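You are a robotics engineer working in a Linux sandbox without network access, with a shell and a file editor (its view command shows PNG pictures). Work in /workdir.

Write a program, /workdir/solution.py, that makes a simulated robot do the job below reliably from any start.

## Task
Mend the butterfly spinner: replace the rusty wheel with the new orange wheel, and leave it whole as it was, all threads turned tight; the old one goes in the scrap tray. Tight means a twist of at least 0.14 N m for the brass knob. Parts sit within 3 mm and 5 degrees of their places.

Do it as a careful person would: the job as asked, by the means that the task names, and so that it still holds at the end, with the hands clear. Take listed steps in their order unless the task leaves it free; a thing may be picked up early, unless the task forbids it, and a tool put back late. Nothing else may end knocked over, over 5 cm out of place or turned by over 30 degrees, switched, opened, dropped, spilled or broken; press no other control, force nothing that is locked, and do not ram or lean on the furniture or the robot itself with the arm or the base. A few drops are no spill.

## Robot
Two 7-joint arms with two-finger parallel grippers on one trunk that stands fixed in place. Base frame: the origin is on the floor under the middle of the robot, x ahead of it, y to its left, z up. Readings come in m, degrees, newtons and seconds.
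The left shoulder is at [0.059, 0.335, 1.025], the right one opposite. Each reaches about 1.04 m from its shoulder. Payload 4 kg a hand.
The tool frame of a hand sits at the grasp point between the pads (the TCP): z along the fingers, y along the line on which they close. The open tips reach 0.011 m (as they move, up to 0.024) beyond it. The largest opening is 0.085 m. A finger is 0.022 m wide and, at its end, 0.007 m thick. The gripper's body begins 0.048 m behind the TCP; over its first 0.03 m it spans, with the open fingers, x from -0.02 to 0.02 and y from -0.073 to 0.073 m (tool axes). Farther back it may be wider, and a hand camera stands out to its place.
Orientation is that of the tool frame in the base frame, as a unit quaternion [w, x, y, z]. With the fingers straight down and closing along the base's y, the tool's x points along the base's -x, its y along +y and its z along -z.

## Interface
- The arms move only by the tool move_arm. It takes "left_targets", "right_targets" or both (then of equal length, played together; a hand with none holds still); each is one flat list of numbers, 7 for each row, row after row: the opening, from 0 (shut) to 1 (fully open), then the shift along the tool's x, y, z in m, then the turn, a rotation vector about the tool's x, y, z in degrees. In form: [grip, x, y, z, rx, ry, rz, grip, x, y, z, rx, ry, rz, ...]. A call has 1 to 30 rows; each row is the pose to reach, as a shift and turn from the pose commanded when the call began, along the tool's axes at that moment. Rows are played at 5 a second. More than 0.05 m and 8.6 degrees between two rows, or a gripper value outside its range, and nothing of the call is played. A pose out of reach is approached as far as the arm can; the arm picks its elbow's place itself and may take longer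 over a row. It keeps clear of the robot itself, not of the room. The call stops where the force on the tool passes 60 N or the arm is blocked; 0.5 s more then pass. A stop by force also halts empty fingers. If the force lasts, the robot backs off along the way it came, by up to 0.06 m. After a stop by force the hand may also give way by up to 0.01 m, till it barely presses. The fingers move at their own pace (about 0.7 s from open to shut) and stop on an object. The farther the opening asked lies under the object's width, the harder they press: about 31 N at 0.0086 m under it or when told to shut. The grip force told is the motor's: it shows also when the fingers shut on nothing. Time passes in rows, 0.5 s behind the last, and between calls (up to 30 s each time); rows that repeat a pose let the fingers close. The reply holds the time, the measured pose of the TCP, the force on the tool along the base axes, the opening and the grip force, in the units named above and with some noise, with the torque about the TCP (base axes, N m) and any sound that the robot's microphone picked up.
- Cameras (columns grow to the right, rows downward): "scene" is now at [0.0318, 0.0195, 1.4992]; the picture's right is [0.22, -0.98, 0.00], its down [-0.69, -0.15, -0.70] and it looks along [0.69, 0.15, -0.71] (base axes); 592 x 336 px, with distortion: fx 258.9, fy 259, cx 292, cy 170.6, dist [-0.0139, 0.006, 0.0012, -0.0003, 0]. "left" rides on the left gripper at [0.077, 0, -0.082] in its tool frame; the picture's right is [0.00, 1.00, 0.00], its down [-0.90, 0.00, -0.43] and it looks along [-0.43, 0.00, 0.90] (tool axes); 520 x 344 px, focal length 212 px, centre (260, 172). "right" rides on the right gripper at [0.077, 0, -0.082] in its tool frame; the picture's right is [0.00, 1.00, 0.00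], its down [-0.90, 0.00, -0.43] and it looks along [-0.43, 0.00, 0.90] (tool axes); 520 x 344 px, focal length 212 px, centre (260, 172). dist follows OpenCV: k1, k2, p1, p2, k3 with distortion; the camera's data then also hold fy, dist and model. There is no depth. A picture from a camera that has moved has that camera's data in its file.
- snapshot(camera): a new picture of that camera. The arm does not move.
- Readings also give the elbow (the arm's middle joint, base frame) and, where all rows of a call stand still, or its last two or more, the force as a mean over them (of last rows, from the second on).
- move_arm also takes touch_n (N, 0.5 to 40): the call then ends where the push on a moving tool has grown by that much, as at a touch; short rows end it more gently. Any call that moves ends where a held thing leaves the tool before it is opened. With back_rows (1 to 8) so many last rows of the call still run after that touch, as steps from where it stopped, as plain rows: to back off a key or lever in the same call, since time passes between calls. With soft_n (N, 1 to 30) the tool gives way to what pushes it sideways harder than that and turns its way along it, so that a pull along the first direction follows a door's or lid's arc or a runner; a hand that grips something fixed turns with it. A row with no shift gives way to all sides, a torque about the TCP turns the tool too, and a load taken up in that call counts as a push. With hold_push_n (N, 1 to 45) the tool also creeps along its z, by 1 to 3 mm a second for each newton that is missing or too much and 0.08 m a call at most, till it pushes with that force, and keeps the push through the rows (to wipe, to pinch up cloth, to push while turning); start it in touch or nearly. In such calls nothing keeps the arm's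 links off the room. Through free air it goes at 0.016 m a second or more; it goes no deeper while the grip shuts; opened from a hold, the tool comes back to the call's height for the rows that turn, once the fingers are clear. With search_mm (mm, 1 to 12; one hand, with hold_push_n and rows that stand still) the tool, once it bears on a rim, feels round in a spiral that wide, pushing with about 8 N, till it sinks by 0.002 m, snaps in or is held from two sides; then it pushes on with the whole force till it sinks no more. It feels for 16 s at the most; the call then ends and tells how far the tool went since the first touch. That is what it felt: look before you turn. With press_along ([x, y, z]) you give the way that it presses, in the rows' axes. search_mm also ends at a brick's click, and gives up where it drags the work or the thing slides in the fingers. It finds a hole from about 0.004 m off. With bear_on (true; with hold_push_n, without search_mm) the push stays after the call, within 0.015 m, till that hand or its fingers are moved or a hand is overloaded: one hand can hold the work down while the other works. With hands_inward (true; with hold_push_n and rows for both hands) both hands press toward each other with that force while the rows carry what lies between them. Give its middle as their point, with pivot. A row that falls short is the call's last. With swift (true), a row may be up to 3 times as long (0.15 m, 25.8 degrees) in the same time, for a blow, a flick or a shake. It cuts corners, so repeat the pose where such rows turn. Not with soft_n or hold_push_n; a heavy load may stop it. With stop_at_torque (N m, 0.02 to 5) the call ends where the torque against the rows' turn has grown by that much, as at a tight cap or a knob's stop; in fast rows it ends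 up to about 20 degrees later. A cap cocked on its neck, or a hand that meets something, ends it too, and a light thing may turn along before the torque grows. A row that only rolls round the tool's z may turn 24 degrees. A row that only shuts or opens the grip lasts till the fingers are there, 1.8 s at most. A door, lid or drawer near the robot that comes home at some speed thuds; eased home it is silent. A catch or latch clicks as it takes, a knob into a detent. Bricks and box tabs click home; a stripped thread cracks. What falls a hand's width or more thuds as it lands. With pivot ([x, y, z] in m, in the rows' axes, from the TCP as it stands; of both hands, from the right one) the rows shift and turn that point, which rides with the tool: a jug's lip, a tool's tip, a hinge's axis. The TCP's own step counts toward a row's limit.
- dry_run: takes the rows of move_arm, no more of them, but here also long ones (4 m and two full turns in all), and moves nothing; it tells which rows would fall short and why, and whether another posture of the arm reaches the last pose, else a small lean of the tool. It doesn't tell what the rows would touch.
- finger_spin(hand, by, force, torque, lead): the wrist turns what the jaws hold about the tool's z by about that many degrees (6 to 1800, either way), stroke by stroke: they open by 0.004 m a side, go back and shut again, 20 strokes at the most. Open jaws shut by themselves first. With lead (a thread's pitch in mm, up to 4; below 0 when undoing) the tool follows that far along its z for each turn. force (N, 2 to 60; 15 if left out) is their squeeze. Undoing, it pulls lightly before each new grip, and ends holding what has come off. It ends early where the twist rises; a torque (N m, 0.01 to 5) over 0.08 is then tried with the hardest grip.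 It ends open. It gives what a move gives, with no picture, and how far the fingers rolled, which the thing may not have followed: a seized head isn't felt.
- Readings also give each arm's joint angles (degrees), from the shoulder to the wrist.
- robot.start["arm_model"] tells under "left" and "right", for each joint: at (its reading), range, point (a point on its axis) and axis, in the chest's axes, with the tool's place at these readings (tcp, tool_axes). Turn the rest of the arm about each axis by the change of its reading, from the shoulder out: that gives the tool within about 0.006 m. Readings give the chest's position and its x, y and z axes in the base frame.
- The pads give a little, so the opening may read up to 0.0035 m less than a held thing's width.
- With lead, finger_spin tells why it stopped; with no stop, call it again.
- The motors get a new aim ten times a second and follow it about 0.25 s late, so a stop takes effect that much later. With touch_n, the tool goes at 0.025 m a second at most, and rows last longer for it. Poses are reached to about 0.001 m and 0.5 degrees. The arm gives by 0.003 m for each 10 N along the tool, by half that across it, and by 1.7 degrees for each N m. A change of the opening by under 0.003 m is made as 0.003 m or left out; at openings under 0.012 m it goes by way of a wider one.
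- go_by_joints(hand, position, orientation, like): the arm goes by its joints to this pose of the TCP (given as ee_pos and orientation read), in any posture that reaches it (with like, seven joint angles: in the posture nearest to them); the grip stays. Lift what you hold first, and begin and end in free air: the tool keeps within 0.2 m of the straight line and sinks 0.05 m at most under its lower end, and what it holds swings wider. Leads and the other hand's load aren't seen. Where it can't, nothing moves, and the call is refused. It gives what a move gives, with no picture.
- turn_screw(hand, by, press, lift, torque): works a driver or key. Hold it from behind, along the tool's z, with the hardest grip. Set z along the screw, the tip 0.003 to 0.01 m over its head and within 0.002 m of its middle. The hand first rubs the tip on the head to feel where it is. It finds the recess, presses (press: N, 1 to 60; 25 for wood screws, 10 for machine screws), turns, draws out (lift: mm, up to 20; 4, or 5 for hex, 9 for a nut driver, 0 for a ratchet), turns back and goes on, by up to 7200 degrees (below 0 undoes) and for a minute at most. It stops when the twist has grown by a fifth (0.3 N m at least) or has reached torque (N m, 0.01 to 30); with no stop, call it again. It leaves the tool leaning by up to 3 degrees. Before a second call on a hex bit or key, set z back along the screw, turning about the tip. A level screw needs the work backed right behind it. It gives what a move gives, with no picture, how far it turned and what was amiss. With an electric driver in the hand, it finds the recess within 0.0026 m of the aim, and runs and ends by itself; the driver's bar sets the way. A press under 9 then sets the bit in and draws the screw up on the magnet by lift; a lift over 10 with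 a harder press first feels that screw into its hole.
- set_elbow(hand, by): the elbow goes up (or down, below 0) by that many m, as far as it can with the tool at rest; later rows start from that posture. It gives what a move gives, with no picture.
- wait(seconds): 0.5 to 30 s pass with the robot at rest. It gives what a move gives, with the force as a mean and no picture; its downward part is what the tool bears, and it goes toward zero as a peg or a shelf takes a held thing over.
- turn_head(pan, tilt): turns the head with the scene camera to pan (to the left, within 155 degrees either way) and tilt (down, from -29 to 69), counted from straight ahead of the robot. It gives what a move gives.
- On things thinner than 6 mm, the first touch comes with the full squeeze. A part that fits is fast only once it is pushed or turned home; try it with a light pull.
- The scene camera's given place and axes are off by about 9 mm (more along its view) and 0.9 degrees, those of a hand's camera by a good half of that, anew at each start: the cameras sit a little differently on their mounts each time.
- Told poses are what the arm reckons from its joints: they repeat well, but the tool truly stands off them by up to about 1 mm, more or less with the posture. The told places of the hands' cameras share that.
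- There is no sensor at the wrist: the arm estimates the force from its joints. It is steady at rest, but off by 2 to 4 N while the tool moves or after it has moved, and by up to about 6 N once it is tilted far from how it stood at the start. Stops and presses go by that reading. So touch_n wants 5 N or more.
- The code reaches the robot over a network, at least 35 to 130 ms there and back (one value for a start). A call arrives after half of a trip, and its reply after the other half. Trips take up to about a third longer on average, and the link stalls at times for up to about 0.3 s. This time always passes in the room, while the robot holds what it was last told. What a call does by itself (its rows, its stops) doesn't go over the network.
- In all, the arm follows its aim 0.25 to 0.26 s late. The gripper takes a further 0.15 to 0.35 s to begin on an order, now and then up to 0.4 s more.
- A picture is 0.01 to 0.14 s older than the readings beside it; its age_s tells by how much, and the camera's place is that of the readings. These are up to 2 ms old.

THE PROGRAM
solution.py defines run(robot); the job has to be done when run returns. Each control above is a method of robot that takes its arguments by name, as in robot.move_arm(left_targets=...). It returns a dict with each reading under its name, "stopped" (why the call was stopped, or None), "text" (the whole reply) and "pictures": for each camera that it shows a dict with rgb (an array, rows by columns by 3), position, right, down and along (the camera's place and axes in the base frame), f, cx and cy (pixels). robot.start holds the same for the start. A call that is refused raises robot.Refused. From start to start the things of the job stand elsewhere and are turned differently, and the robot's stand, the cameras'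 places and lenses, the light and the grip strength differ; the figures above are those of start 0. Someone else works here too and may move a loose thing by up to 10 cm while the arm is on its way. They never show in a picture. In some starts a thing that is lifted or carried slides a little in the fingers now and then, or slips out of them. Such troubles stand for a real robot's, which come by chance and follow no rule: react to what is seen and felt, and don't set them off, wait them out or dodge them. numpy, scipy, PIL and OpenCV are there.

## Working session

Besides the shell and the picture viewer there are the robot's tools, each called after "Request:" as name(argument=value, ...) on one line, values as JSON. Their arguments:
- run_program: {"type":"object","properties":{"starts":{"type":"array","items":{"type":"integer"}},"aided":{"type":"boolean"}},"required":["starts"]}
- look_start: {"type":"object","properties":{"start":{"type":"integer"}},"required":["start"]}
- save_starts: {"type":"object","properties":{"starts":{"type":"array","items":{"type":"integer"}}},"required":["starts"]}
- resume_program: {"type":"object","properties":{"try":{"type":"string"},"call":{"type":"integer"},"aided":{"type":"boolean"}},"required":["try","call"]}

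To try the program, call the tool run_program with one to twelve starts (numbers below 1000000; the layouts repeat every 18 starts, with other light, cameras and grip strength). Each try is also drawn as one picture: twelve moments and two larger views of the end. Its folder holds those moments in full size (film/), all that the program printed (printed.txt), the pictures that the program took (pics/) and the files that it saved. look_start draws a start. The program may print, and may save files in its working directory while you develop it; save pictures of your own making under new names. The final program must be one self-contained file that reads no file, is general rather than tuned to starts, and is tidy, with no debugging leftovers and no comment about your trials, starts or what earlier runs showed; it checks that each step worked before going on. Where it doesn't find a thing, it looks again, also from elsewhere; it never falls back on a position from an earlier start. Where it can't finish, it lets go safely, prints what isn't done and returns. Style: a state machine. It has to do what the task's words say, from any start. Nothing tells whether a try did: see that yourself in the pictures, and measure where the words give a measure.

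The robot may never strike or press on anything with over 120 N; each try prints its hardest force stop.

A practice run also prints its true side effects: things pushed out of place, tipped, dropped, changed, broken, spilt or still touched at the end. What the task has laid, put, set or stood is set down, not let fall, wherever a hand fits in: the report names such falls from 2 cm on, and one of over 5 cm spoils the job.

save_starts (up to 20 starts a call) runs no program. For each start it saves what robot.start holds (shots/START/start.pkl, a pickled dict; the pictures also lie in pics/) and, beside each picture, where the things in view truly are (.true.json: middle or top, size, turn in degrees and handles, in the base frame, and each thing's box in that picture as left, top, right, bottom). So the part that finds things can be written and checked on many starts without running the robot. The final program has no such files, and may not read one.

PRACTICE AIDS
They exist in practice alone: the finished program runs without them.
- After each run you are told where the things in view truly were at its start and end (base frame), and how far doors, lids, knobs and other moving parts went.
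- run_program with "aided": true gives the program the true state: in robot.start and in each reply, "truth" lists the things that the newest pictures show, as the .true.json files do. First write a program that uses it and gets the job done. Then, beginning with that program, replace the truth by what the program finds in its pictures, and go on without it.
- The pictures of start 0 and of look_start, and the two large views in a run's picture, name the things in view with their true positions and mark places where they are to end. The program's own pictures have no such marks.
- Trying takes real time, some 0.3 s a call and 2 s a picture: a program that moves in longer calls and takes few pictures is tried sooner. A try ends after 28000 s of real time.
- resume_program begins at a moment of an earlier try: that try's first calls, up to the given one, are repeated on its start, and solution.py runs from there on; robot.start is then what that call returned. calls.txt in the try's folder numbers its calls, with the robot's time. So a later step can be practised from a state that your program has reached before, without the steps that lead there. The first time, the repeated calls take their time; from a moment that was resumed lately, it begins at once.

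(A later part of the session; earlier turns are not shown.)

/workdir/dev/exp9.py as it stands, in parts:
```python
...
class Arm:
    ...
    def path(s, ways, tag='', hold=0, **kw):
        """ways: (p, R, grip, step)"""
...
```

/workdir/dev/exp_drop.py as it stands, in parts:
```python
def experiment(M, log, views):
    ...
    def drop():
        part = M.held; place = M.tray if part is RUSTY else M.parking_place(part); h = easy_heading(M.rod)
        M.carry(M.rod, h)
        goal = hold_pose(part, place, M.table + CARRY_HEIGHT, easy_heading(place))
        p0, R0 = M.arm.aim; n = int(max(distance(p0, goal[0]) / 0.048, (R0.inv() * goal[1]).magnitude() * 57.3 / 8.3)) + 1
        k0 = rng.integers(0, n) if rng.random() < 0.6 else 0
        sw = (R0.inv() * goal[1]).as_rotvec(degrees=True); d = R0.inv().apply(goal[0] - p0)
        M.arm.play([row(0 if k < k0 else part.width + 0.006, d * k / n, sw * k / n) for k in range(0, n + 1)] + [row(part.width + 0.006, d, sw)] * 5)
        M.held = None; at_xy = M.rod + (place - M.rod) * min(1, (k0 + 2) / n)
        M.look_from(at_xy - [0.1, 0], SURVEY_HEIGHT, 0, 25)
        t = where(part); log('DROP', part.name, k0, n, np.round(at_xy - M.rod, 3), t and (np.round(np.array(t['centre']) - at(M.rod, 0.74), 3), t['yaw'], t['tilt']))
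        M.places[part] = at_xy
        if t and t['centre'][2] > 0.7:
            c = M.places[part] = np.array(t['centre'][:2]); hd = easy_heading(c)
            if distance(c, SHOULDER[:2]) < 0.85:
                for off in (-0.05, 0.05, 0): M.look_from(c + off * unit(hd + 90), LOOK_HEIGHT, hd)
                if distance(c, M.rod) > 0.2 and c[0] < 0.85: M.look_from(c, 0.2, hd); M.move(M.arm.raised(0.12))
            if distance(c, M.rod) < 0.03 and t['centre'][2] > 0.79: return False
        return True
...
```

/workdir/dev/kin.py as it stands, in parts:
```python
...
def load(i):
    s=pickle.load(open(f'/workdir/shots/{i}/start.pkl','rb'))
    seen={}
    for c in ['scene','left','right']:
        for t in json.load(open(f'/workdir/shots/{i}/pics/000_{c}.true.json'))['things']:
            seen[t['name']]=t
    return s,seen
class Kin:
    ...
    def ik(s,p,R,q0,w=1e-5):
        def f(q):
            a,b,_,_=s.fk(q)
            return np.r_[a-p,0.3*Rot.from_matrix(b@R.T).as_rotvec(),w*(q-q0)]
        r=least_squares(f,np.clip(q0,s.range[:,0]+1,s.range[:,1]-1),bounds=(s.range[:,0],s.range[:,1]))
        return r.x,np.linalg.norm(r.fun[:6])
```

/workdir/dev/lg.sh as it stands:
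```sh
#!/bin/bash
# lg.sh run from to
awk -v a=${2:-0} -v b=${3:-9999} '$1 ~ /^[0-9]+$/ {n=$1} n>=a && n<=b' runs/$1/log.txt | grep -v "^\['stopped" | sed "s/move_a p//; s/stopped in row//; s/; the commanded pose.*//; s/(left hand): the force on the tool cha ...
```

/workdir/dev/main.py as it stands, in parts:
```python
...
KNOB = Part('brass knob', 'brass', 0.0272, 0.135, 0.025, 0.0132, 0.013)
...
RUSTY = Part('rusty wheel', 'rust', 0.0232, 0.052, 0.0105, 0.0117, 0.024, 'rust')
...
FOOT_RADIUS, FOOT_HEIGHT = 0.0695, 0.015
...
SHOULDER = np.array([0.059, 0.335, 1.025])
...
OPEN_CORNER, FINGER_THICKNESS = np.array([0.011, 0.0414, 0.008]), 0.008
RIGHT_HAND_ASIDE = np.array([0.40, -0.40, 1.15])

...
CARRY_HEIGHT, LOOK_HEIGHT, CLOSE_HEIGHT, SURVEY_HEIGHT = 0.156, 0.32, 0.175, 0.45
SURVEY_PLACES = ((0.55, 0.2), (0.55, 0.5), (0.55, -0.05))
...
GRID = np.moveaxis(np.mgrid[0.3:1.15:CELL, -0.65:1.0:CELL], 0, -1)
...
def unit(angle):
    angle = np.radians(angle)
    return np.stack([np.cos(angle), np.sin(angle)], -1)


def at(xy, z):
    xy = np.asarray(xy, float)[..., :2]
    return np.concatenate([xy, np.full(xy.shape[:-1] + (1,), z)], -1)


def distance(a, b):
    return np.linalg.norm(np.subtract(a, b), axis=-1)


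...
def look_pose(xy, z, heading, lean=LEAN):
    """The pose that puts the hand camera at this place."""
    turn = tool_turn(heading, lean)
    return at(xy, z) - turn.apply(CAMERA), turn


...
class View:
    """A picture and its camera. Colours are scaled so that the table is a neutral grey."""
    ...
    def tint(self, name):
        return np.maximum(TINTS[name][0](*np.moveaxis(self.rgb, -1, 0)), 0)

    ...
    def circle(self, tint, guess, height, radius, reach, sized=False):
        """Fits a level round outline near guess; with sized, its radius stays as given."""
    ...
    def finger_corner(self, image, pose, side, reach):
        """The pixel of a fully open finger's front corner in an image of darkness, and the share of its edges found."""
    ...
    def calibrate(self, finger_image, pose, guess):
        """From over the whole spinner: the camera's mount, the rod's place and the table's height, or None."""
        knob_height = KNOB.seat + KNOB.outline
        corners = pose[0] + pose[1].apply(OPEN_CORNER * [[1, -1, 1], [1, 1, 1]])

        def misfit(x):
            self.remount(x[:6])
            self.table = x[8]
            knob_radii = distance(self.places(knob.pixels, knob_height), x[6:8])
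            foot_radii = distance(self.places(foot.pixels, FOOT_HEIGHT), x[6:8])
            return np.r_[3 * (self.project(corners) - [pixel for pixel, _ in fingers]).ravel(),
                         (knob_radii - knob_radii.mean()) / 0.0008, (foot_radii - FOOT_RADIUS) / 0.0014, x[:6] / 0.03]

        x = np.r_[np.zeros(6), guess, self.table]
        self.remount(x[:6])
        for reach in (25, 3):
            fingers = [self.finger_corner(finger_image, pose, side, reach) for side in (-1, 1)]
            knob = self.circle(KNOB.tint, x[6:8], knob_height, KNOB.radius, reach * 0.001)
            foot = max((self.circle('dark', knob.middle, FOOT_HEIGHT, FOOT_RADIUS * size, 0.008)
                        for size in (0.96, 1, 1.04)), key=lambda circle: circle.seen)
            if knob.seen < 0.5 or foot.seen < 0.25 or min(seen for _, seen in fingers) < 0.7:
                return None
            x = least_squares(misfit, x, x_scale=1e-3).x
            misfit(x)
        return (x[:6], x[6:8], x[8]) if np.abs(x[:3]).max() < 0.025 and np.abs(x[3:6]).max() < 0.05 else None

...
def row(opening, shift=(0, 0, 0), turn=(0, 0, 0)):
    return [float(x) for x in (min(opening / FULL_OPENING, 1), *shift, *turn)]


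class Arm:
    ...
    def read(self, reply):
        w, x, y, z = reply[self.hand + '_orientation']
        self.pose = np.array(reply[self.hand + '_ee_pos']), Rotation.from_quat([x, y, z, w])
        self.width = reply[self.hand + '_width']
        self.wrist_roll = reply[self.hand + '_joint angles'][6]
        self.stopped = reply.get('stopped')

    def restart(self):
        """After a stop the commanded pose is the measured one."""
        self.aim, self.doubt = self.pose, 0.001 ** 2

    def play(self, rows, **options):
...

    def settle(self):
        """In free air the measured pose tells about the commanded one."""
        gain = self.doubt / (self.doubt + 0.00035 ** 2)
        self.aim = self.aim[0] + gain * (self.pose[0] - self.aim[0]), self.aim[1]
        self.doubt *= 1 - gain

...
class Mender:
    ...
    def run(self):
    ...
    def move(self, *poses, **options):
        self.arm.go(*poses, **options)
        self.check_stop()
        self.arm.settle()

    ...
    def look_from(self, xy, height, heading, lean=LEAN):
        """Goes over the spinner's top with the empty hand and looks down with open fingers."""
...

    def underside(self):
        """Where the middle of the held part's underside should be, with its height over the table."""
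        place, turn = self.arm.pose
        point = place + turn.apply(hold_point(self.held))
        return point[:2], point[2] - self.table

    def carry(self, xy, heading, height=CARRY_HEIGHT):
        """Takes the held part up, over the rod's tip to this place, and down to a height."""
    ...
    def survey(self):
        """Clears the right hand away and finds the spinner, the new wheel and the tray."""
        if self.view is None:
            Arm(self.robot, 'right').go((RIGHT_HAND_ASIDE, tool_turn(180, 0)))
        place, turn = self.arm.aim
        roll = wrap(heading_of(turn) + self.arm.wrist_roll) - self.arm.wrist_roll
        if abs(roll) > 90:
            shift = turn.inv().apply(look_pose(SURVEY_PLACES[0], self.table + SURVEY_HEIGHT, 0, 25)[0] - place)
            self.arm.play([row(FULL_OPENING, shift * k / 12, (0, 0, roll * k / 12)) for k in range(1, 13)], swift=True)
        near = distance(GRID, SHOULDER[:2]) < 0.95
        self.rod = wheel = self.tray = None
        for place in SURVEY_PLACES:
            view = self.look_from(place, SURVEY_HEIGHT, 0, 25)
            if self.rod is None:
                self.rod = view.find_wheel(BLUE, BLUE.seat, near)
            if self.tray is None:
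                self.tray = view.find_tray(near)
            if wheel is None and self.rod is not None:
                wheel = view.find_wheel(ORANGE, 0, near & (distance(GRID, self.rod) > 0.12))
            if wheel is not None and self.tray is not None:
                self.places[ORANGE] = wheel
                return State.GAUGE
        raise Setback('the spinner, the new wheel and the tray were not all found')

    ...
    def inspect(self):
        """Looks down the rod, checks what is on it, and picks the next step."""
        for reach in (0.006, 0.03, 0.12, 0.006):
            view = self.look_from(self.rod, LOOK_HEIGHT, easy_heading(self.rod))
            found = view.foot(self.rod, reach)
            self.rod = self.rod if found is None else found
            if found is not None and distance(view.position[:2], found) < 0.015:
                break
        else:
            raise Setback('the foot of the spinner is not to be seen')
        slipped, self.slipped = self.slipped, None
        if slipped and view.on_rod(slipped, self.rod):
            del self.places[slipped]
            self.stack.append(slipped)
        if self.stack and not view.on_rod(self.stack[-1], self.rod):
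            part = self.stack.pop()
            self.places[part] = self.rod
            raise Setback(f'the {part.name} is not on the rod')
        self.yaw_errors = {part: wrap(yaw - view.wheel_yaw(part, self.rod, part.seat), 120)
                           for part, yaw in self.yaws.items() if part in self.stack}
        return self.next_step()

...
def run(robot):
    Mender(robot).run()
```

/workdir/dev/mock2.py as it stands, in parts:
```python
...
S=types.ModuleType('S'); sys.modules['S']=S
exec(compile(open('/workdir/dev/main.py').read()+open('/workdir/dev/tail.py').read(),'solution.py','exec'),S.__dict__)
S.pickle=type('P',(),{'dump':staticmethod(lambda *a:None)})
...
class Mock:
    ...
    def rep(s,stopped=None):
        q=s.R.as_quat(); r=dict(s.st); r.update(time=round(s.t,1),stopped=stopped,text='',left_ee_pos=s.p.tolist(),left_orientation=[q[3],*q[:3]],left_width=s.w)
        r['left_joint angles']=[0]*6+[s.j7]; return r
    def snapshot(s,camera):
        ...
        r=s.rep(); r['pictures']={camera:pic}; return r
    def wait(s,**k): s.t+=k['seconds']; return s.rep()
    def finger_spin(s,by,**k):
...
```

Request:
run_program(starts=[75,85,90,92,94,98,100,105], aided=true)

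```text
start 75: the program crashed; ended at 16 s after 16 calls; force stops 0; side effects: none; picture: runs/013_start75/film.png
truly, at the start (base frame, m): cast iron spinner foot middle [0.671, 0.069, 0.812], turned -113.0 degrees; new orange wheel middle [0.785, 0.304, 0.756], turned -60.0 degrees; green bead middle [0.671, 0.069, 0.826], turned -113.0 degrees; blue wheel middle [0.678, 0.056, 0.85], turned -53.0 degrees; red bead middle [0.671, 0.069, 0.867], turned -113.0 degrees; brass knob middle [0.671, 0.069, 0.892], turned -113.0 degrees; rusty wheel middle [0.662, 0.054, 0.807], turned -113.0 degrees; spinner scrap top [0.748, -0.18, 0.744], turned -90.0 degrees
truly, at the end (base frame, m): cast iron spinner foot middle [0.671, 0.069, 0.812], turned -113.0 degrees; new orange wheel middle [0.785, 0.304, 0.756], turned -60.0 degrees; green bead middle [0.671, 0.069, 0.826], turned -113.0 degrees; blue wheel middle [0.678, 0.056, 0.85], turned -53.0 degrees; red bead middle [0.671, 0.069, 0.867], turned -113.0 degrees; brass knob middle [0.671, 0.069, 0.892], turned -113.0 degrees; rusty wheel middle [0.662, 0.054, 0.807], turned -113.0 degrees; spinner scrap top [0.748, -0.18, 0.744], turned -90.0 degrees; scrap tray middle [0.748, -0.18, 0.752], turned -90.0 degrees; leaflet middle [1.077, 0.037, 0.873], turned -91.0 degrees
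Traceback (most recent call last):
  File "solution.py", line 1015, in run
    globals().get('experiment', Mender.run)(M) if 'experiment' not in globals() else experiment(M, log, views)
                                                                                     ~~~~~~~~~~^^^^^^^^^^^^^^^
  File "solution.py", line 1044, in experiment
    M.survey(); M.gauge(); M.unscrew()
                ~~~~~~~^^
  File "solution.py", line 1012, in wrapst
    try: return f()
                ~^^
  File "solution.py", line 745, in gauge
    raise Setback('the spinner could not be measured')
<run_path>.Setback: the spinner could not be measured

start 85: the program ran to its end; ended at 169 s after 81 calls; force stops 0; side effects: none; picture: runs/013_start85/film.png
truly, at the start (base frame, m): cast iron spinner foot middle [0.675, 0.139, 0.812], turned -93.0 degrees; new orange wheel middle [0.752, 0.543, 0.756], turned 124.0 degrees; green bead middle [0.675, 0.139, 0.826], turned -93.0 degrees; blue wheel middle [0.687, 0.129, 0.85], turned -33.0 degrees; red bead middle [0.675, 0.139, 0.867], turned -93.0 degrees; brass knob middle [0.675, 0.139, 0.892], turned -93.0 degrees; rusty wheel middle [0.672, 0.122, 0.807], turned -93.0 degrees; spinner scrap top [0.698, -0.13, 0.744], turned -90.0 degrees; scrap tray middle [0.698, -0.13, 0.752], turned -90.0 degrees
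truly, at the end (base frame, m): cast iron spinner foot middle [0.675, 0.139, 0.812], turned -93.0 degrees; new orange wheel middle [0.752, 0.543, 0.756], turned 124.0 degrees; green bead middle [0.675, 0.139, 0.826], turned -93.0 degrees; blue wheel middle [0.687, 0.129, 0.85], turned -33.0 degrees; red bead middle [0.675, 0.139, 0.867], turned -89.0 degrees; brass knob middle [0.644, 0.264, 0.757], turned -11.0 degrees; rusty wheel middle [0.672, 0.122, 0.807], turned -93.0 degrees; spinner scrap top [0.698, -0.13, 0.744], turned -90.0 degrees; scrap tray middle [0.698, -0.13, 0.752], turned -90.0 degrees; leaflet middle [1.05, 0.232, 0.873], turned -78.0 degrees

start 90: the program ran to its end; ended at 159 s after 63 calls; force stops 0; side effects: none; picture: runs/013_start90/film.png
truly, at the start (base frame, m): cast iron spinner foot middle [0.715, 0.194, 0.812], turned -73.0 degrees; new orange wheel middle [0.693, 0.443, 0.756], turned 109.0 degrees; green bead middle [0.715, 0.194, 0.826], turned -73.0 degrees; blue wheel middle [0.729, 0.19, 0.85], turned -13.0 degrees; red bead middle [0.715, 0.194, 0.867], turned -73.0 degrees; brass knob middle [0.715, 0.194, 0.892], turned -73.0 degrees; rusty wheel middle [0.718, 0.178, 0.807], turned -73.0 degrees; spinner scrap top [0.748, -0.08, 0.744], turned -90.0 degrees
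truly, at the end (base frame, m): cast iron spinner foot middle [0.716, 0.192, 0.812], turned -72.0 degrees; new orange wheel middle [0.693, 0.443, 0.756], turned 109.0 degrees; green bead middle [0.717, 0.193, 0.826], turned -64.0 degrees; blue wheel middle [0.731, 0.192, 0.85], turned 3.0 degrees; red bead middle [0.716, 0.192, 0.867], turned -41.0 degrees; brass knob middle [0.716, 0.192, 0.898], turned 39.0 degrees; rusty wheel middle [0.721, 0.176, 0.807], turned -67.0 degrees; spinner scrap top [0.748, -0.08, 0.744], turned -90.0 degrees; leaflet middle [0.981, 0.303, 0.873], turned -96.0 degrees; scrap tray middle [0.748, -0.08, 0.752], turned -90.0 degrees

start 92: the program ran to its end; ended at 151 s after 63 calls; force stops 0; side effects: none; picture: runs/013_start92/film.png
truly, at the start (base frame, m): cast iron spinner foot middle [0.655, 0.022, 0.812], turned -113.0 degrees; new orange wheel middle [0.709, 0.28, 0.756], turned 18.0 degrees; green bead middle [0.655, 0.022, 0.826], turned -113.0 degrees; blue wheel middle [0.663, 0.01, 0.85], turned -53.0 degrees; red bead middle [0.655, 0.022, 0.867], turned -113.0 degrees; brass knob middle [0.655, 0.022, 0.892], turned -113.0 degrees; rusty wheel middle [0.647, 0.008, 0.807], turned -113.0 degrees; spinner scrap top [0.698, -0.28, 0.744], turned -90.0 degrees
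truly, at the end (base frame, m): cast iron spinner foot middle [0.655, 0.022, 0.812], turned -113.0 degrees; new orange wheel middle [0.709, 0.28, 0.756], turned 18.0 degrees; green bead middle [0.655, 0.022, 0.826], turned -113.0 degrees; blue wheel middle [0.662, 0.009, 0.85], turned -56.0 degrees; red bead middle [0.655, 0.022, 0.867], turned -118.0 degrees; brass knob middle [0.655, 0.022, 0.898], turned -60.0 degrees; rusty wheel middle [0.647, 0.008, 0.807], turned -114.0 degrees; spinner scrap top [0.698, -0.28, 0.744], turned -90.0 degrees; scrap tray middle [0.698, -0.28, 0.752], turned -90.0 degrees; leaflet middle [1.03, -0.052, 0.873], turned -105.0 degrees

start 94: the program ran to its end; ended at 152 s after 63 calls; force stops 0; side effects: none; picture: runs/013_start94/film.png
truly, at the start (base frame, m): cast iron spinner foot middle [0.665, -0.006, 0.812], turned -111.0 degrees; new orange wheel middle [0.629, 0.188, 0.756], turned 88.0 degrees; blue wheel middle [0.673, -0.019, 0.85], turned -51.0 degrees; brass knob middle [0.665, -0.006, 0.892], turned -111.0 degrees; rusty wheel middle [0.657, -0.021, 0.807], turned -111.0 degrees; spinner scrap top [0.698, -0.28, 0.744], turned -90.0 degrees
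truly, at the end (base frame, m): cast iron spinner foot middle [0.665, -0.006, 0.812], turned -111.0 degrees; new orange wheel middle [0.629, 0.188, 0.756], turned 88.0 degrees; green bead middle [0.665, -0.006, 0.826], turned -111.0 degrees; blue wheel middle [0.674, -0.019, 0.85], turned -51.0 degrees; red bead middle [0.665, -0.007, 0.867], turned -109.0 degrees; brass knob middle [0.665, -0.006, 0.898], turned -54.0 degrees; rusty wheel middle [0.657, -0.022, 0.807], turned -111.0 degrees; spinner scrap top [0.698, -0.28, 0.744], turned -90.0 degrees; scrap tray middle [0.698, -0.28, 0.752], turned -90.0 degrees; leaflet middle [0.982, 0.069, 0.873], turned -88.0 degrees

start 98: the program crashed; ended at 19 s after 16 calls; force stops 0; side effects: none; picture: runs/013_start98/film.png
truly, at the start (base frame, m): cast iron spinner foot middle [0.603, 0.138, 0.812], turned -91.0 degrees; new orange wheel middle [0.685, 0.434, 0.756], turned -95.0 degrees; green bead middle [0.603, 0.138, 0.826], turned -91.0 degrees; blue wheel middle [0.615, 0.129, 0.85], turned -31.0 degrees; red bead middle [0.603, 0.138, 0.867], turned -91.0 degrees; brass knob middle [0.603, 0.138, 0.892], turned -91.0 degrees; rusty wheel middle [0.601, 0.121, 0.807], turned -91.0 degrees; spinner scrap top [0.698, -0.23, 0.744], turned -90.0 degrees
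truly, at the end (base frame, m): cast iron spinner foot middle [0.603, 0.138, 0.812], turned -91.0 degrees; new orange wheel middle [0.685, 0.434, 0.756], turned -95.0 degrees; green bead middle [0.603, 0.138, 0.826], turned -91.0 degrees; blue wheel middle [0.615, 0.129, 0.85], turned -31.0 degrees; red bead middle [0.603, 0.138, 0.867], turned -91.0 degrees; brass knob middle [0.603, 0.138, 0.892], turned -91.0 degrees; rusty wheel middle [0.601, 0.121, 0.807], turned -91.0 degrees; spinner scrap top [0.698, -0.23, 0.744], turned -90.0 degrees; scrap tray middle [0.698, -0.23, 0.752], turned -90.0 degrees
Traceback (most recent call last):
  File "solution.py", line 1015, in run
    globals().get('experiment', Mender.run)(M) if 'experiment' not in globals() else experiment(M, log, views)
                                                                                     ~~~~~~~~~~^^^^^^^^^^^^^^^
  File "solution.py", line 1044, in experiment
    M.survey(); M.gauge(); M.unscrew()
                ~~~~~~~^^
  File "solution.py", line 1012, in wrapst
    try: return f()
                ~^^
  File "solution.py", line 745, in gauge
    raise Setback('the spinner could not be measured')
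<run_path>.Setback: the spinner could not be measured

start 100: the program crashed; ended at 17 s after 16 calls; force stops 0; side effects: none; picture: runs/013_start100/film.png
truly, at the start (base frame, m): cast iron spinner foot middle [0.633, 0.065, 0.812], turned -123.0 degrees; new orange wheel middle [0.726, 0.296, 0.756], turned -10.0 degrees; green bead middle [0.633, 0.065, 0.826], turned -123.0 degrees; blue wheel middle [0.638, 0.051, 0.85], turned -63.0 degrees; red bead middle [0.633, 0.065, 0.867], turned -123.0 degrees; brass knob middle [0.633, 0.065, 0.892], turned -123.0 degrees; rusty wheel middle [0.622, 0.052, 0.807], turned -123.0 degrees; spinner scrap top [0.698, -0.18, 0.744], turned -90.0 degrees; scrap tray middle [0.698, -0.18, 0.752], turned -90.0 degrees
truly, at the end (base frame, m): cast iron spinner foot middle [0.633, 0.065, 0.812], turned -123.0 degrees; new orange wheel middle [0.726, 0.296, 0.756], turned -10.0 degrees; green bead middle [0.633, 0.065, 0.826], turned -123.0 degrees; blue wheel middle [0.638, 0.051, 0.85], turned -63.0 degrees; red bead middle [0.633, 0.065, 0.867], turned -123.0 degrees; brass knob middle [0.633, 0.065, 0.892], turned -123.0 degrees; rusty wheel middle [0.622, 0.052, 0.807], turned -123.0 degrees; spinner scrap top [0.698, -0.18, 0.744], turned -90.0 degrees; scrap tray middle [0.698, -0.18, 0.752], turned -90.0 degrees; leaflet middle [0.967, 0.219, 0.873], turned -94.0 degrees
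Traceback (most recent call last):
  File "solution.py", line 1015, in run
    globals().get('experiment', Mender.run)(M) if 'experiment' not in globals() else experiment(M, log, views)
                                                                                     ~~~~~~~~~~^^^^^^^^^^^^^^^
  File "solution.py", line 1044, in experiment
    M.survey(); M.gauge(); M.unscrew()
                ~~~~~~~^^
  File "solution.py", line 1012, in wrapst
    try: return f()
                ~^^
  File "solution.py", line 745, in gauge
    raise Setback('the spinner could not be measured')
<run_path>.Setback: the spinner could not be measured

start 105: the program crashed; ended at 18 s after 16 calls; force stops 0; side effects: none; picture: runs/013_start105/film.png
truly, at the start (base frame, m): cast iron spinner foot middle [0.693, 0.132, 0.812], turned -64.0 degrees; new orange wheel middle [0.766, 0.494, 0.756], turned -159.0 degrees; green bead middle [0.693, 0.132, 0.826], turned -64.0 degrees; blue wheel middle [0.708, 0.13, 0.85], turned -4.0 degrees; brass knob middle [0.693, 0.132, 0.892], turned -64.0 degrees; rusty wheel middle [0.699, 0.116, 0.807], turned -64.0 degrees; spinner scrap top [0.748, -0.13, 0.744], turned -90.0 degrees
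truly, at the end (base frame, m): cast iron spinner foot middle [0.693, 0.132, 0.812], turned -64.0 degrees; new orange wheel middle [0.766, 0.494, 0.756], turned -159.0 degrees; green bead middle [0.693, 0.132, 0.826], turned -64.0 degrees; blue wheel middle [0.708, 0.13, 0.85], turned -4.0 degrees; red bead middle [0.693, 0.132, 0.867], turned -64.0 degrees; brass knob middle [0.693, 0.132, 0.892], turned -64.0 degrees; rusty wheel middle [0.699, 0.116, 0.807], turned -64.0 degrees; spinner scrap top [0.748, -0.13, 0.744], turned -90.0 degrees; scrap tray middle [0.748, -0.13, 0.752], turned -90.0 degrees; leaflet middle [1.082, 0.039, 0.873], turned -85.0 degrees
Traceback (most recent call last):
  File "solution.py", line 1015, in run
    globals().get('experiment', Mender.run)(M) if 'experiment' not in globals() else experiment(M, log, views)
                                                                                     ~~~~~~~~~~^^^^^^^^^^^^^^^
  File "solution.py", line 1044, in experiment
    M.survey(); M.gauge(); M.unscrew()
                ~~~~~~~^^
  File "solution.py", line 1012, in wrapst
    try: return f()
                ~^^
  File "solution.py", line 745, in gauge
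    raise Setback('the spinner could not be measured')
<run_path>.Setback: the spinner could not be measured
```

```bash
cd /workdir; cat > dev/t_cal4.py <<'E'
import sys; sys.path.insert(0,'/workdir/dev')
import pickle,numpy as np,glob
from main import *
ims=[]
for r in sorted(sum([glob.glob('runs/'+a) for a in sys.argv[1:]],[])):
    v=[d for d in pickle.load(open(f'{r}/views.pkl','rb')) if d.get('state')=='GAUGE'][:3]; d=v[-1]
    Vs=[View(x['pic'],np.zeros(6),0.74,x['white']) for x in v]; V=Vs[-1]; pose=(d['p'],Rotation.from_matrix(d['R']))
    dark=np.min([x.tint('dark') for x in Vs],0)
    fc=[V.finger_corner(dark,pose,side,25) for side in (-1,1)]
    knob=V.circle('brass',d['rod'],0.148,KNOB.radius,0.025); foot=[round(V.circle('dark',knob.middle,FOOT_HEIGHT,FOOT_RADIUS*s,0.008).seen,2) for s in (0.96,1,1.04)]
    c=V.calibrate(dark,pose,d['rod'])
    print(r,[(p.round(1).tolist(),round(float(s),2)) for p,s in fc],round(knob.seen,2),max(foot),c and (np.round(c[0][:3]*1e3,1),np.round(c[1]*1e3,1),round(c[2]*1e3,1)))
    S=4; im=cv2.resize(np.clip((2-dark)*200,0,255).astype(np.uint8),None,fx=S,fy=S,interpolation=cv2.INTER_CUBIC); im=cv2.cvtColor(im,cv2.COLOR_GRAY2BGR)
    for p,_ in fc: cv2.circle(im,tuple(int(x) for x in (p+0.5)*S),2,(0,0,255),-1)
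    ims.append(np.hstack([im[195*S:270*S,130*S:200*S],im[195*S:270*S,320*S:390*S]]))
while len(ims)%2: ims.append(ims[0]*0)
cv2.imwrite('tmp/a.png',np.vstack([np.hstack(ims[k:k+2]) for k in range(0,len(ims),2)]))
E
python3 dev/t_cal4.py '013_*'
```

```text
runs/013_start100 [([176.6, 211.8], 0.6), ([353.3, 212.0], 0.63)] 0.91 0.51 None
runs/013_start105 [([162.4, 225.5], 0.67), ([327.1, 225.8], 0.8)] 0.74 0.54 None
runs/013_start75 [([177.3, 207.8], 0.87), ([329.7, 208.4], 0.67)] 0.88 0.5 None
runs/013_start85 [([176.3, 223.2], 0.97), ([341.3, 222.9], 0.93)] 0.78 0.53 (array([ 0.5, -4.7,  3.6]), array([674.2, 138.2]), np.float64(740.7))
runs/013_start90 [([178.6, 205.4], 0.93), ([342.3, 204.2], 0.73)] 0.88 0.53 (array([0.1, 4.3, 2.4]), array([715.8, 194.5]), np.float64(741.4))
runs/013_start92 [([180.4, 212.9], 0.9), ([338.0, 213.0], 0.9)] 0.77 0.54 (array([-0.3, -0.2, -1.5]), array([655.7,  22.4]), np.float64(741.4))
runs/013_start94 [([179.1, 213.6], 0.97), ([335.2, 215.1], 0.73)] 0.79 0.53 (array([ 4.3, -2.5, -2.1]), array([664.6,  -7.2]), np.float64(740.4))
runs/013_start98 [([165.1, 210.8], 0.97), ([318.9, 210.4], 0.63)] 0.83 0.54 None
```

View /workdir/tmp/a.png

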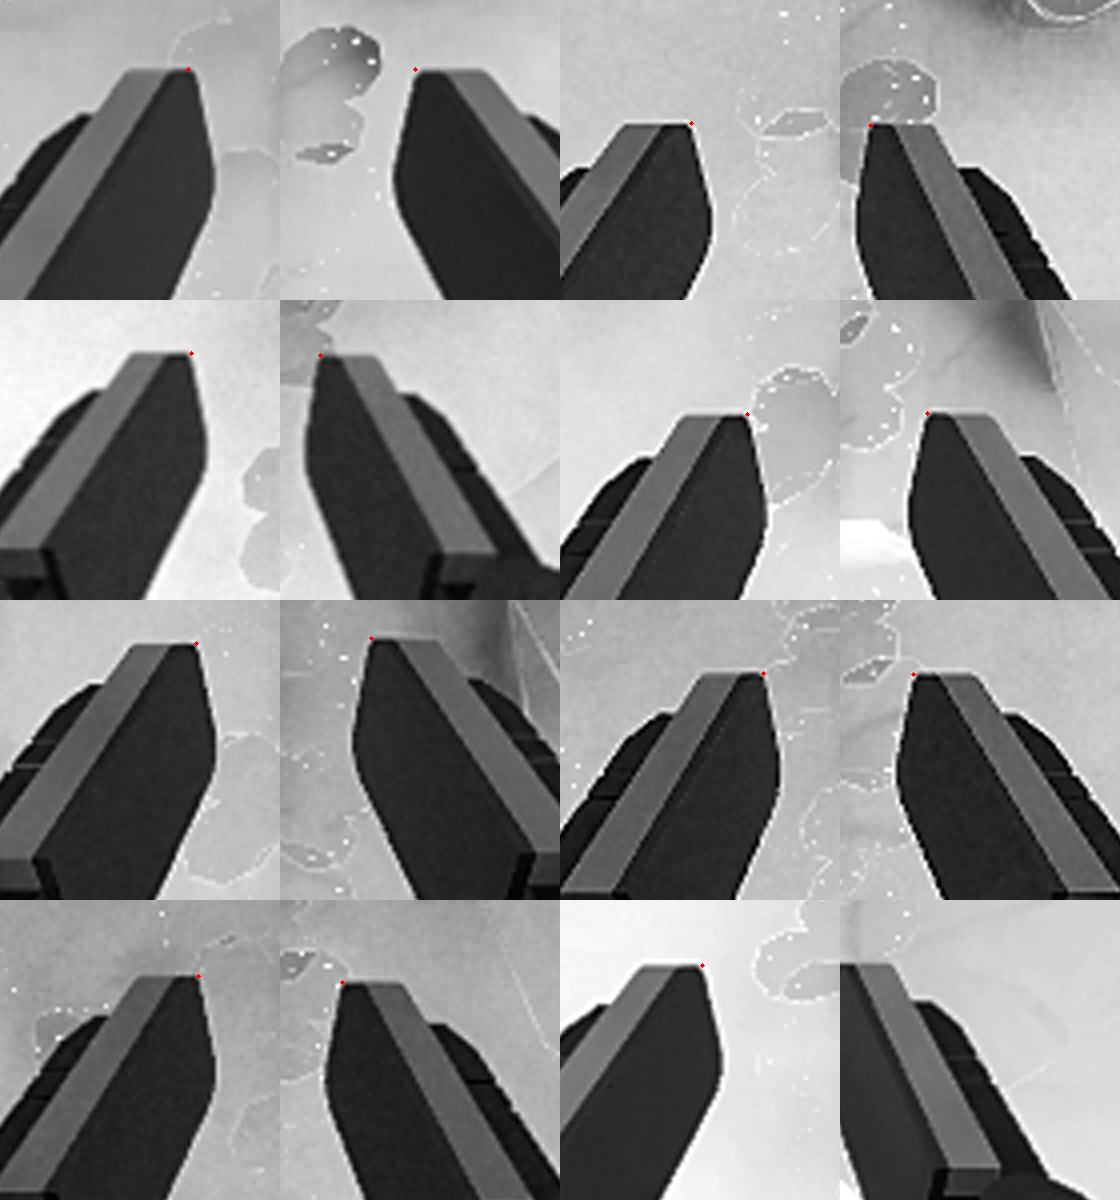

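```bash
cd /workdir && python3 - <<'E'
s=open('dev/main.py').read()
s=s.replace("for reach in (25, 3):","for reach, least_seen in ((25, 0.4), (4, 0.4), (3, 0.75)):").replace("min(seen for _, seen in fingers) < 0.7","min(seen for _, seen in fingers) < least_seen")
open('dev/main.py','w').write(s)
t=open('dev/t_cal4.py').read()
t=t.replace("    print(r,","    fc=[V.finger_corner(dark,pose,side,3) for side in (-1,1)]\n    print(r,")
open('dev/t_cal4.py','w').write(t)
E
python3 dev/t_cal4.py '013_*'; dev/lg.sh 013_start90 46 64; grep DROP runs/013*/log.txt
```

```text
runs/013_start100 [([178.2, 211.8], 0.93), ([353.7, 211.8], 0.93)] 0.91 0.51 (array([-1.7,  3.7,  8.6]), array([632.1,  64.5]), np.float64(740.5))
runs/013_start105 [([161.7, 225.4], 0.9), ([327.0, 225.7], 0.87)] 0.74 0.54 (array([ 7. , -6.4,  3.3]), array([693.4, 131.8]), np.float64(740.8))
runs/013_start75 [([177.0, 207.8], 0.9), ([329.1, 208.4], 0.9)] 0.88 0.5 (array([ 5.9,  1.5, -5.7]), array([670.6,  69.2]), np.float64(739.7))
runs/013_start85 [([176.3, 223.2], 0.9), ([341.2, 223.0], 0.9)] 0.78 0.53 (array([ 0.5, -4.7,  3.6]), array([674.3, 138.3]), np.float64(740.6))
runs/013_start90 [([178.6, 205.4], 0.93), ([342.2, 204.3], 0.93)] 0.88 0.53 (array([0.1, 4.3, 2.4]), array([715.8, 194.5]), np.float64(741.5))
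runs/013_start92 [([180.3, 212.8], 0.9), ([338.2, 212.9], 0.93)] 0.77 0.54 (array([-0.3, -0.2, -1.5]), array([655.7,  22.4]), np.float64(741.4))
runs/013_start94 [([178.9, 213.6], 0.97), ([335.0, 215.0], 0.9)] 0.79 0.53 (array([ 4.3, -2.5, -2.1]), array([664.6,  -7.2]), np.float64(740.4))
runs/013_start98 [([164.8, 210.8], 0.97), ([318.1, 210.5], 0.9)] 0.83 0.54 (array([ 8.9, -0.7, -5. ]), array([603. , 138.2]), np.float64(740.6))
 46 126.5 [715.5,194.5,908.3] F [-0.9,1.6,-0.8] w 27.4 j [175,-65,122,40,50,91,-150] e 1.21 
 47 133.0 [715.4,193.7,908.0] F [-0.2,0.6,-0.6] w 40.3 j [173,-73,93,39,77,101,145] e 1.15 
 48 134.3 [715.6,194.6,908.1] F [-0.7,2.4,-0.2] w 27.4 j [173,-73,93,39,77,101,145] e 1.15 
 49 140.1 [715.6,194.6,909.8] F [0.8,1.1,-1.6] w 27.4 j [175,-65,122,40,50,91,-150] e 1.21 
 50 141.1 [715.5,194.4,911.6] F [-0.6,1.3,-2.1] w 27.4 j [175,-65,121,39,51,92,-150] e 1.21 
 51 143.0 [715.7,194.4,925.0] F [0.4,0.6,-1.9] w 27.4 j [175,-66,116,37,55,95,-150] e 1.2 t7 
 52 146.2 [715.7,194.9,924.5] F [0.0,0.6,-1.4] w 27.4 j [174,-70,100,37,70,100,-3] e 1.17 
 53 147.6 [715.1,193.6,921.1] F [-0.8,0.9,-0.7] w 27.4 j [174,-70,102,37,68,99,-29] e 1.18 
 54 151.6 [609.6,598.9,921.8] F [-0.6,1.4,-0.7] w 33.7 j [126,-66,100,60,64,94,-40] e 1.21 
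 55 152.3 [609.6,598.4,953.7] F [-0.2,1.3,-0.7] w 33.7 j [128,-64,100,56,63,97,-38] e 1.22 
 56 155.2 [557.0,284.9,1084.7] F [-1.1,0.3,-0.7] w 84.7 j [129,-42,77,97,61,79,-55] e 1.34 
 57 pic spinfoot [716,192,812] -72 0; greebead [717,193,826] -64 0; bluewhee [731,192,850] 3 0; redbead [716,192,867] -41 0; brasknob [716,192,898] 39 0; rustwhee [721,176,807] -67 0
DROP brass knob 0 9 [-0.024 0.09 ] (array([ 0. ,-0.002, 0.158]),39.0,0)
 58 157.0 [703.3,142.3,949.1] F [-0.7,0.4,-1.4] w 84.7 j [161,-56,105,94,94,62,-77] e 1.27 
 59 pic 
 60 158.2 [707.3,242.3,949.0] F [-0.4,0.9,-1.0] w 84.7 j [146,-56,102,99,93,56,-70] e 1.27 
 61 pic 
 62 159.4 [706.6,193.0,950.4] F [-2.1,0.4,-2.5] w 84.7 j [154,-55,104,97,94,59,-74] e 1.27 
 63 pic 
runs/013_start85/log.txt:DROP brass knob 2 8 [-0.04   0.173] (array([-0.03 ,  0.126,  0.017]), -11.0, 0)
runs/013_start85/log.txt:DROP red bead 0 5 [0.01  0.084] (array([0.001, 0.001, 0.127]), -89.0, 0)
runs/013_start90/log.txt:DROP brass knob 0 9 [-0.024  0.09 ] (array([ 0.   , -0.002,  0.158]), 39.0, 0)
runs/013_start92/log.txt:DROP brass knob 0 9 [-0.014  0.087] (array([-0.001, -0.   ,  0.158]), -60.0, 0)
runs/013_start94/log.txt:DROP brass knob 0 8 [-0.017  0.085] (array([0.   , 0.001, 0.158]), -54.0, 0)
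```

```bash
cd /workdir && python3 - <<'E'
s=open('dev/main.py').read()
def rep(a,b,n=1):
    global s
    assert s.count(a)>=1,a
    s=s.replace(a,b)
def between(a,b,new):
    global s
    i=s.index(a); j=s.index(b,i); s=s[:i]+new+s[j:]
between("        place, turn = self.arm.aim\n        roll = wrap","        near = distance(GRID, SHOULDER[:2]) < 0.95","        self.unwind()\n")
rep("        self.wrist_roll = reply[self.hand + '_joint angles'][6]\n","        self.joints = reply[self.hand + '_joint angles']\n        self.wrist_roll = self.joints[6]\n")
rep('''    def settle(self):''','''    def go_by_joints(self, pose, like):
        x, y, z, w = pose[1].as_quat()
        self.read(self.robot.go_by_joints(hand=self.hand, position=pose[0].tolist(), orientation=[w, x, y, z], like=like))
        self.restart()

    def twisted(self):
        """Whether the shoulder or the wrist has swung over to its far side, where joints run out of range."""
        return self.joints[1] < 0 or self.joints[5] < -10

    def settle(self):''')
rep('''    def underside(self):''','''    def unwind(self):
        """Brings the arm into its easy posture, high over the table."""
        pose = look_pose(SURVEY_PLACES[0], self.table + SURVEY_HEIGHT, 0, 25)
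        if self.arm.aim[0][2] < pose[0][2] - 0.01:
            self.move(pose)
        try:
            self.arm.go_by_joints(pose, EASY_POSTURE)
        except self.robot.Refused:
            self.move(pose)

    def underside(self):''')
rep("RIGHT_HAND_ASIDE =","EASY_POSTURE = [15, 12, -5, 95, 0, 50, 10]\nRIGHT_HAND_ASIDE =")
rep('''        for reach in (0.006, 0.03, 0.12, 0.006):
''','''        if self.arm.twisted():
            self.unwind()
        for reach in (0.006, 0.03, 0.12, 0.006):
''')
open('dev/main.py','w').write(s)
t=open('dev/exp_drop.py').read()
a=t.index("        M.carry(M.rod, h)"); b=t.index("        M.look_from(at_xy - [0.1")
t=t[:a]+'''        way = unit(rng.uniform(60, 120) * (-1 if part is RUSTY else 1)); r = rng.choice([0.02, 0.035, 0.05, 0.07, 0.1, 0.16]); inward = rng.random() < 0.5
        a = M.rod + way * (r + 0.1 if inward else max(r - 0.1, 0)); step = 0.045 if inward or r > 0.09 else r / 2.2
        M.carry(a, h); d = M.arm.aim[1].inv().apply(at(way * (-1 if inward else 1), 0)); n = 4; k0 = 1
        ds = [min(k * step, r + 0.1) if inward else k * step for k in range(1, n + 1)]
        M.arm.play([row(0 if k < k0 else part.width + 0.008, d * x) for k, x in enumerate(ds)] + [row(part.width + 0.008, d * ds[-1])] * 5)
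        M.held = None; at_xy = M.rod + way * r; k0 = (r, inward)
'''+t[b:]
open('dev/exp_drop.py','w').write(t)
m=open('dev/mock2.py').read()
m=m.replace("r['left_joint angles']=[0]*6+[s.j7]; return r","r['left_joint angles']=[0]*6+[s.j7]; r['left_elbow']=[0,0,1]; return r")
m=m.replace("    def wait(s","    def go_by_joints(s,hand,position,orientation,like):\n        s.p=np.array(position); s.ap=s.p.copy(); s.R=Rot.from_quat([*orientation[1:],orientation[0]]); s.j7=10; return s.rep()\n    def wait(s")
open('dev/mock2.py','w').write(m)
E
cat dev/main.py dev/tail.py dev/exp_drop.py > solution.py; python3 dev/mock2.py 0 0 3 | cut -c1-100
python3 - <<'E'
import sys; sys.path.insert(0,'/workdir/dev')
import kin,numpy as np
from main import *
s,_=kin.load(0); K=kin.Kin(s,'left'); p,R=look_pose(SURVEY_PLACES[0],0.74+SURVEY_HEIGHT,0,25)
print(K.ik(p,R.as_matrix(),np.array(EASY_POSTURE,float)))
E
python3 - <<'E'
import sys; sys.path.insert(0,'/workdir/dev')
import mock2,os
S=mock2.S; exec(open('/workdir/dev/exp_drop.py').read(),S.__dict__); os.chdir('/workdir/tmp'); mock2.m=mock2.Mock(3); 
try: S.run(mock2.m)
except Exception as e: import traceback; traceback.print_exc()
E
```

```text
The spinner is mended.
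3 375 thread 2150.0 [('rust', np.False_), ('gree', np.True_), ('blue', np.True_), ('red ', np.True_)
(array([ 20.06255096,   6.18117825,  -1.79563688,  98.46236455,
        11.6585544 ,  52.51350725, -27.046192  ]), np.float64(2.1381653663361243e-06))
   LET FALL brass knob 0.15600000000000003
   LET FALL red bead 0.15600000000000003
   LET FALL blue wheel 0.15600000000000003
   LET FALL green bead 0.15600000000000014
   LET FALL rusty wheel 0.15600000000000003
   LET FALL orange wheel 0.15600000000000003
```

```bash
cd /workdir && sed -i 's/^EASY_POSTURE = .*/EASY_POSTURE = [20, 10, 0, 98, 10, 52, -25]/' dev/main.py && cat dev/main.py dev/tail.py dev/exp_drop.py > solution.py
```

```text
(no output)
```

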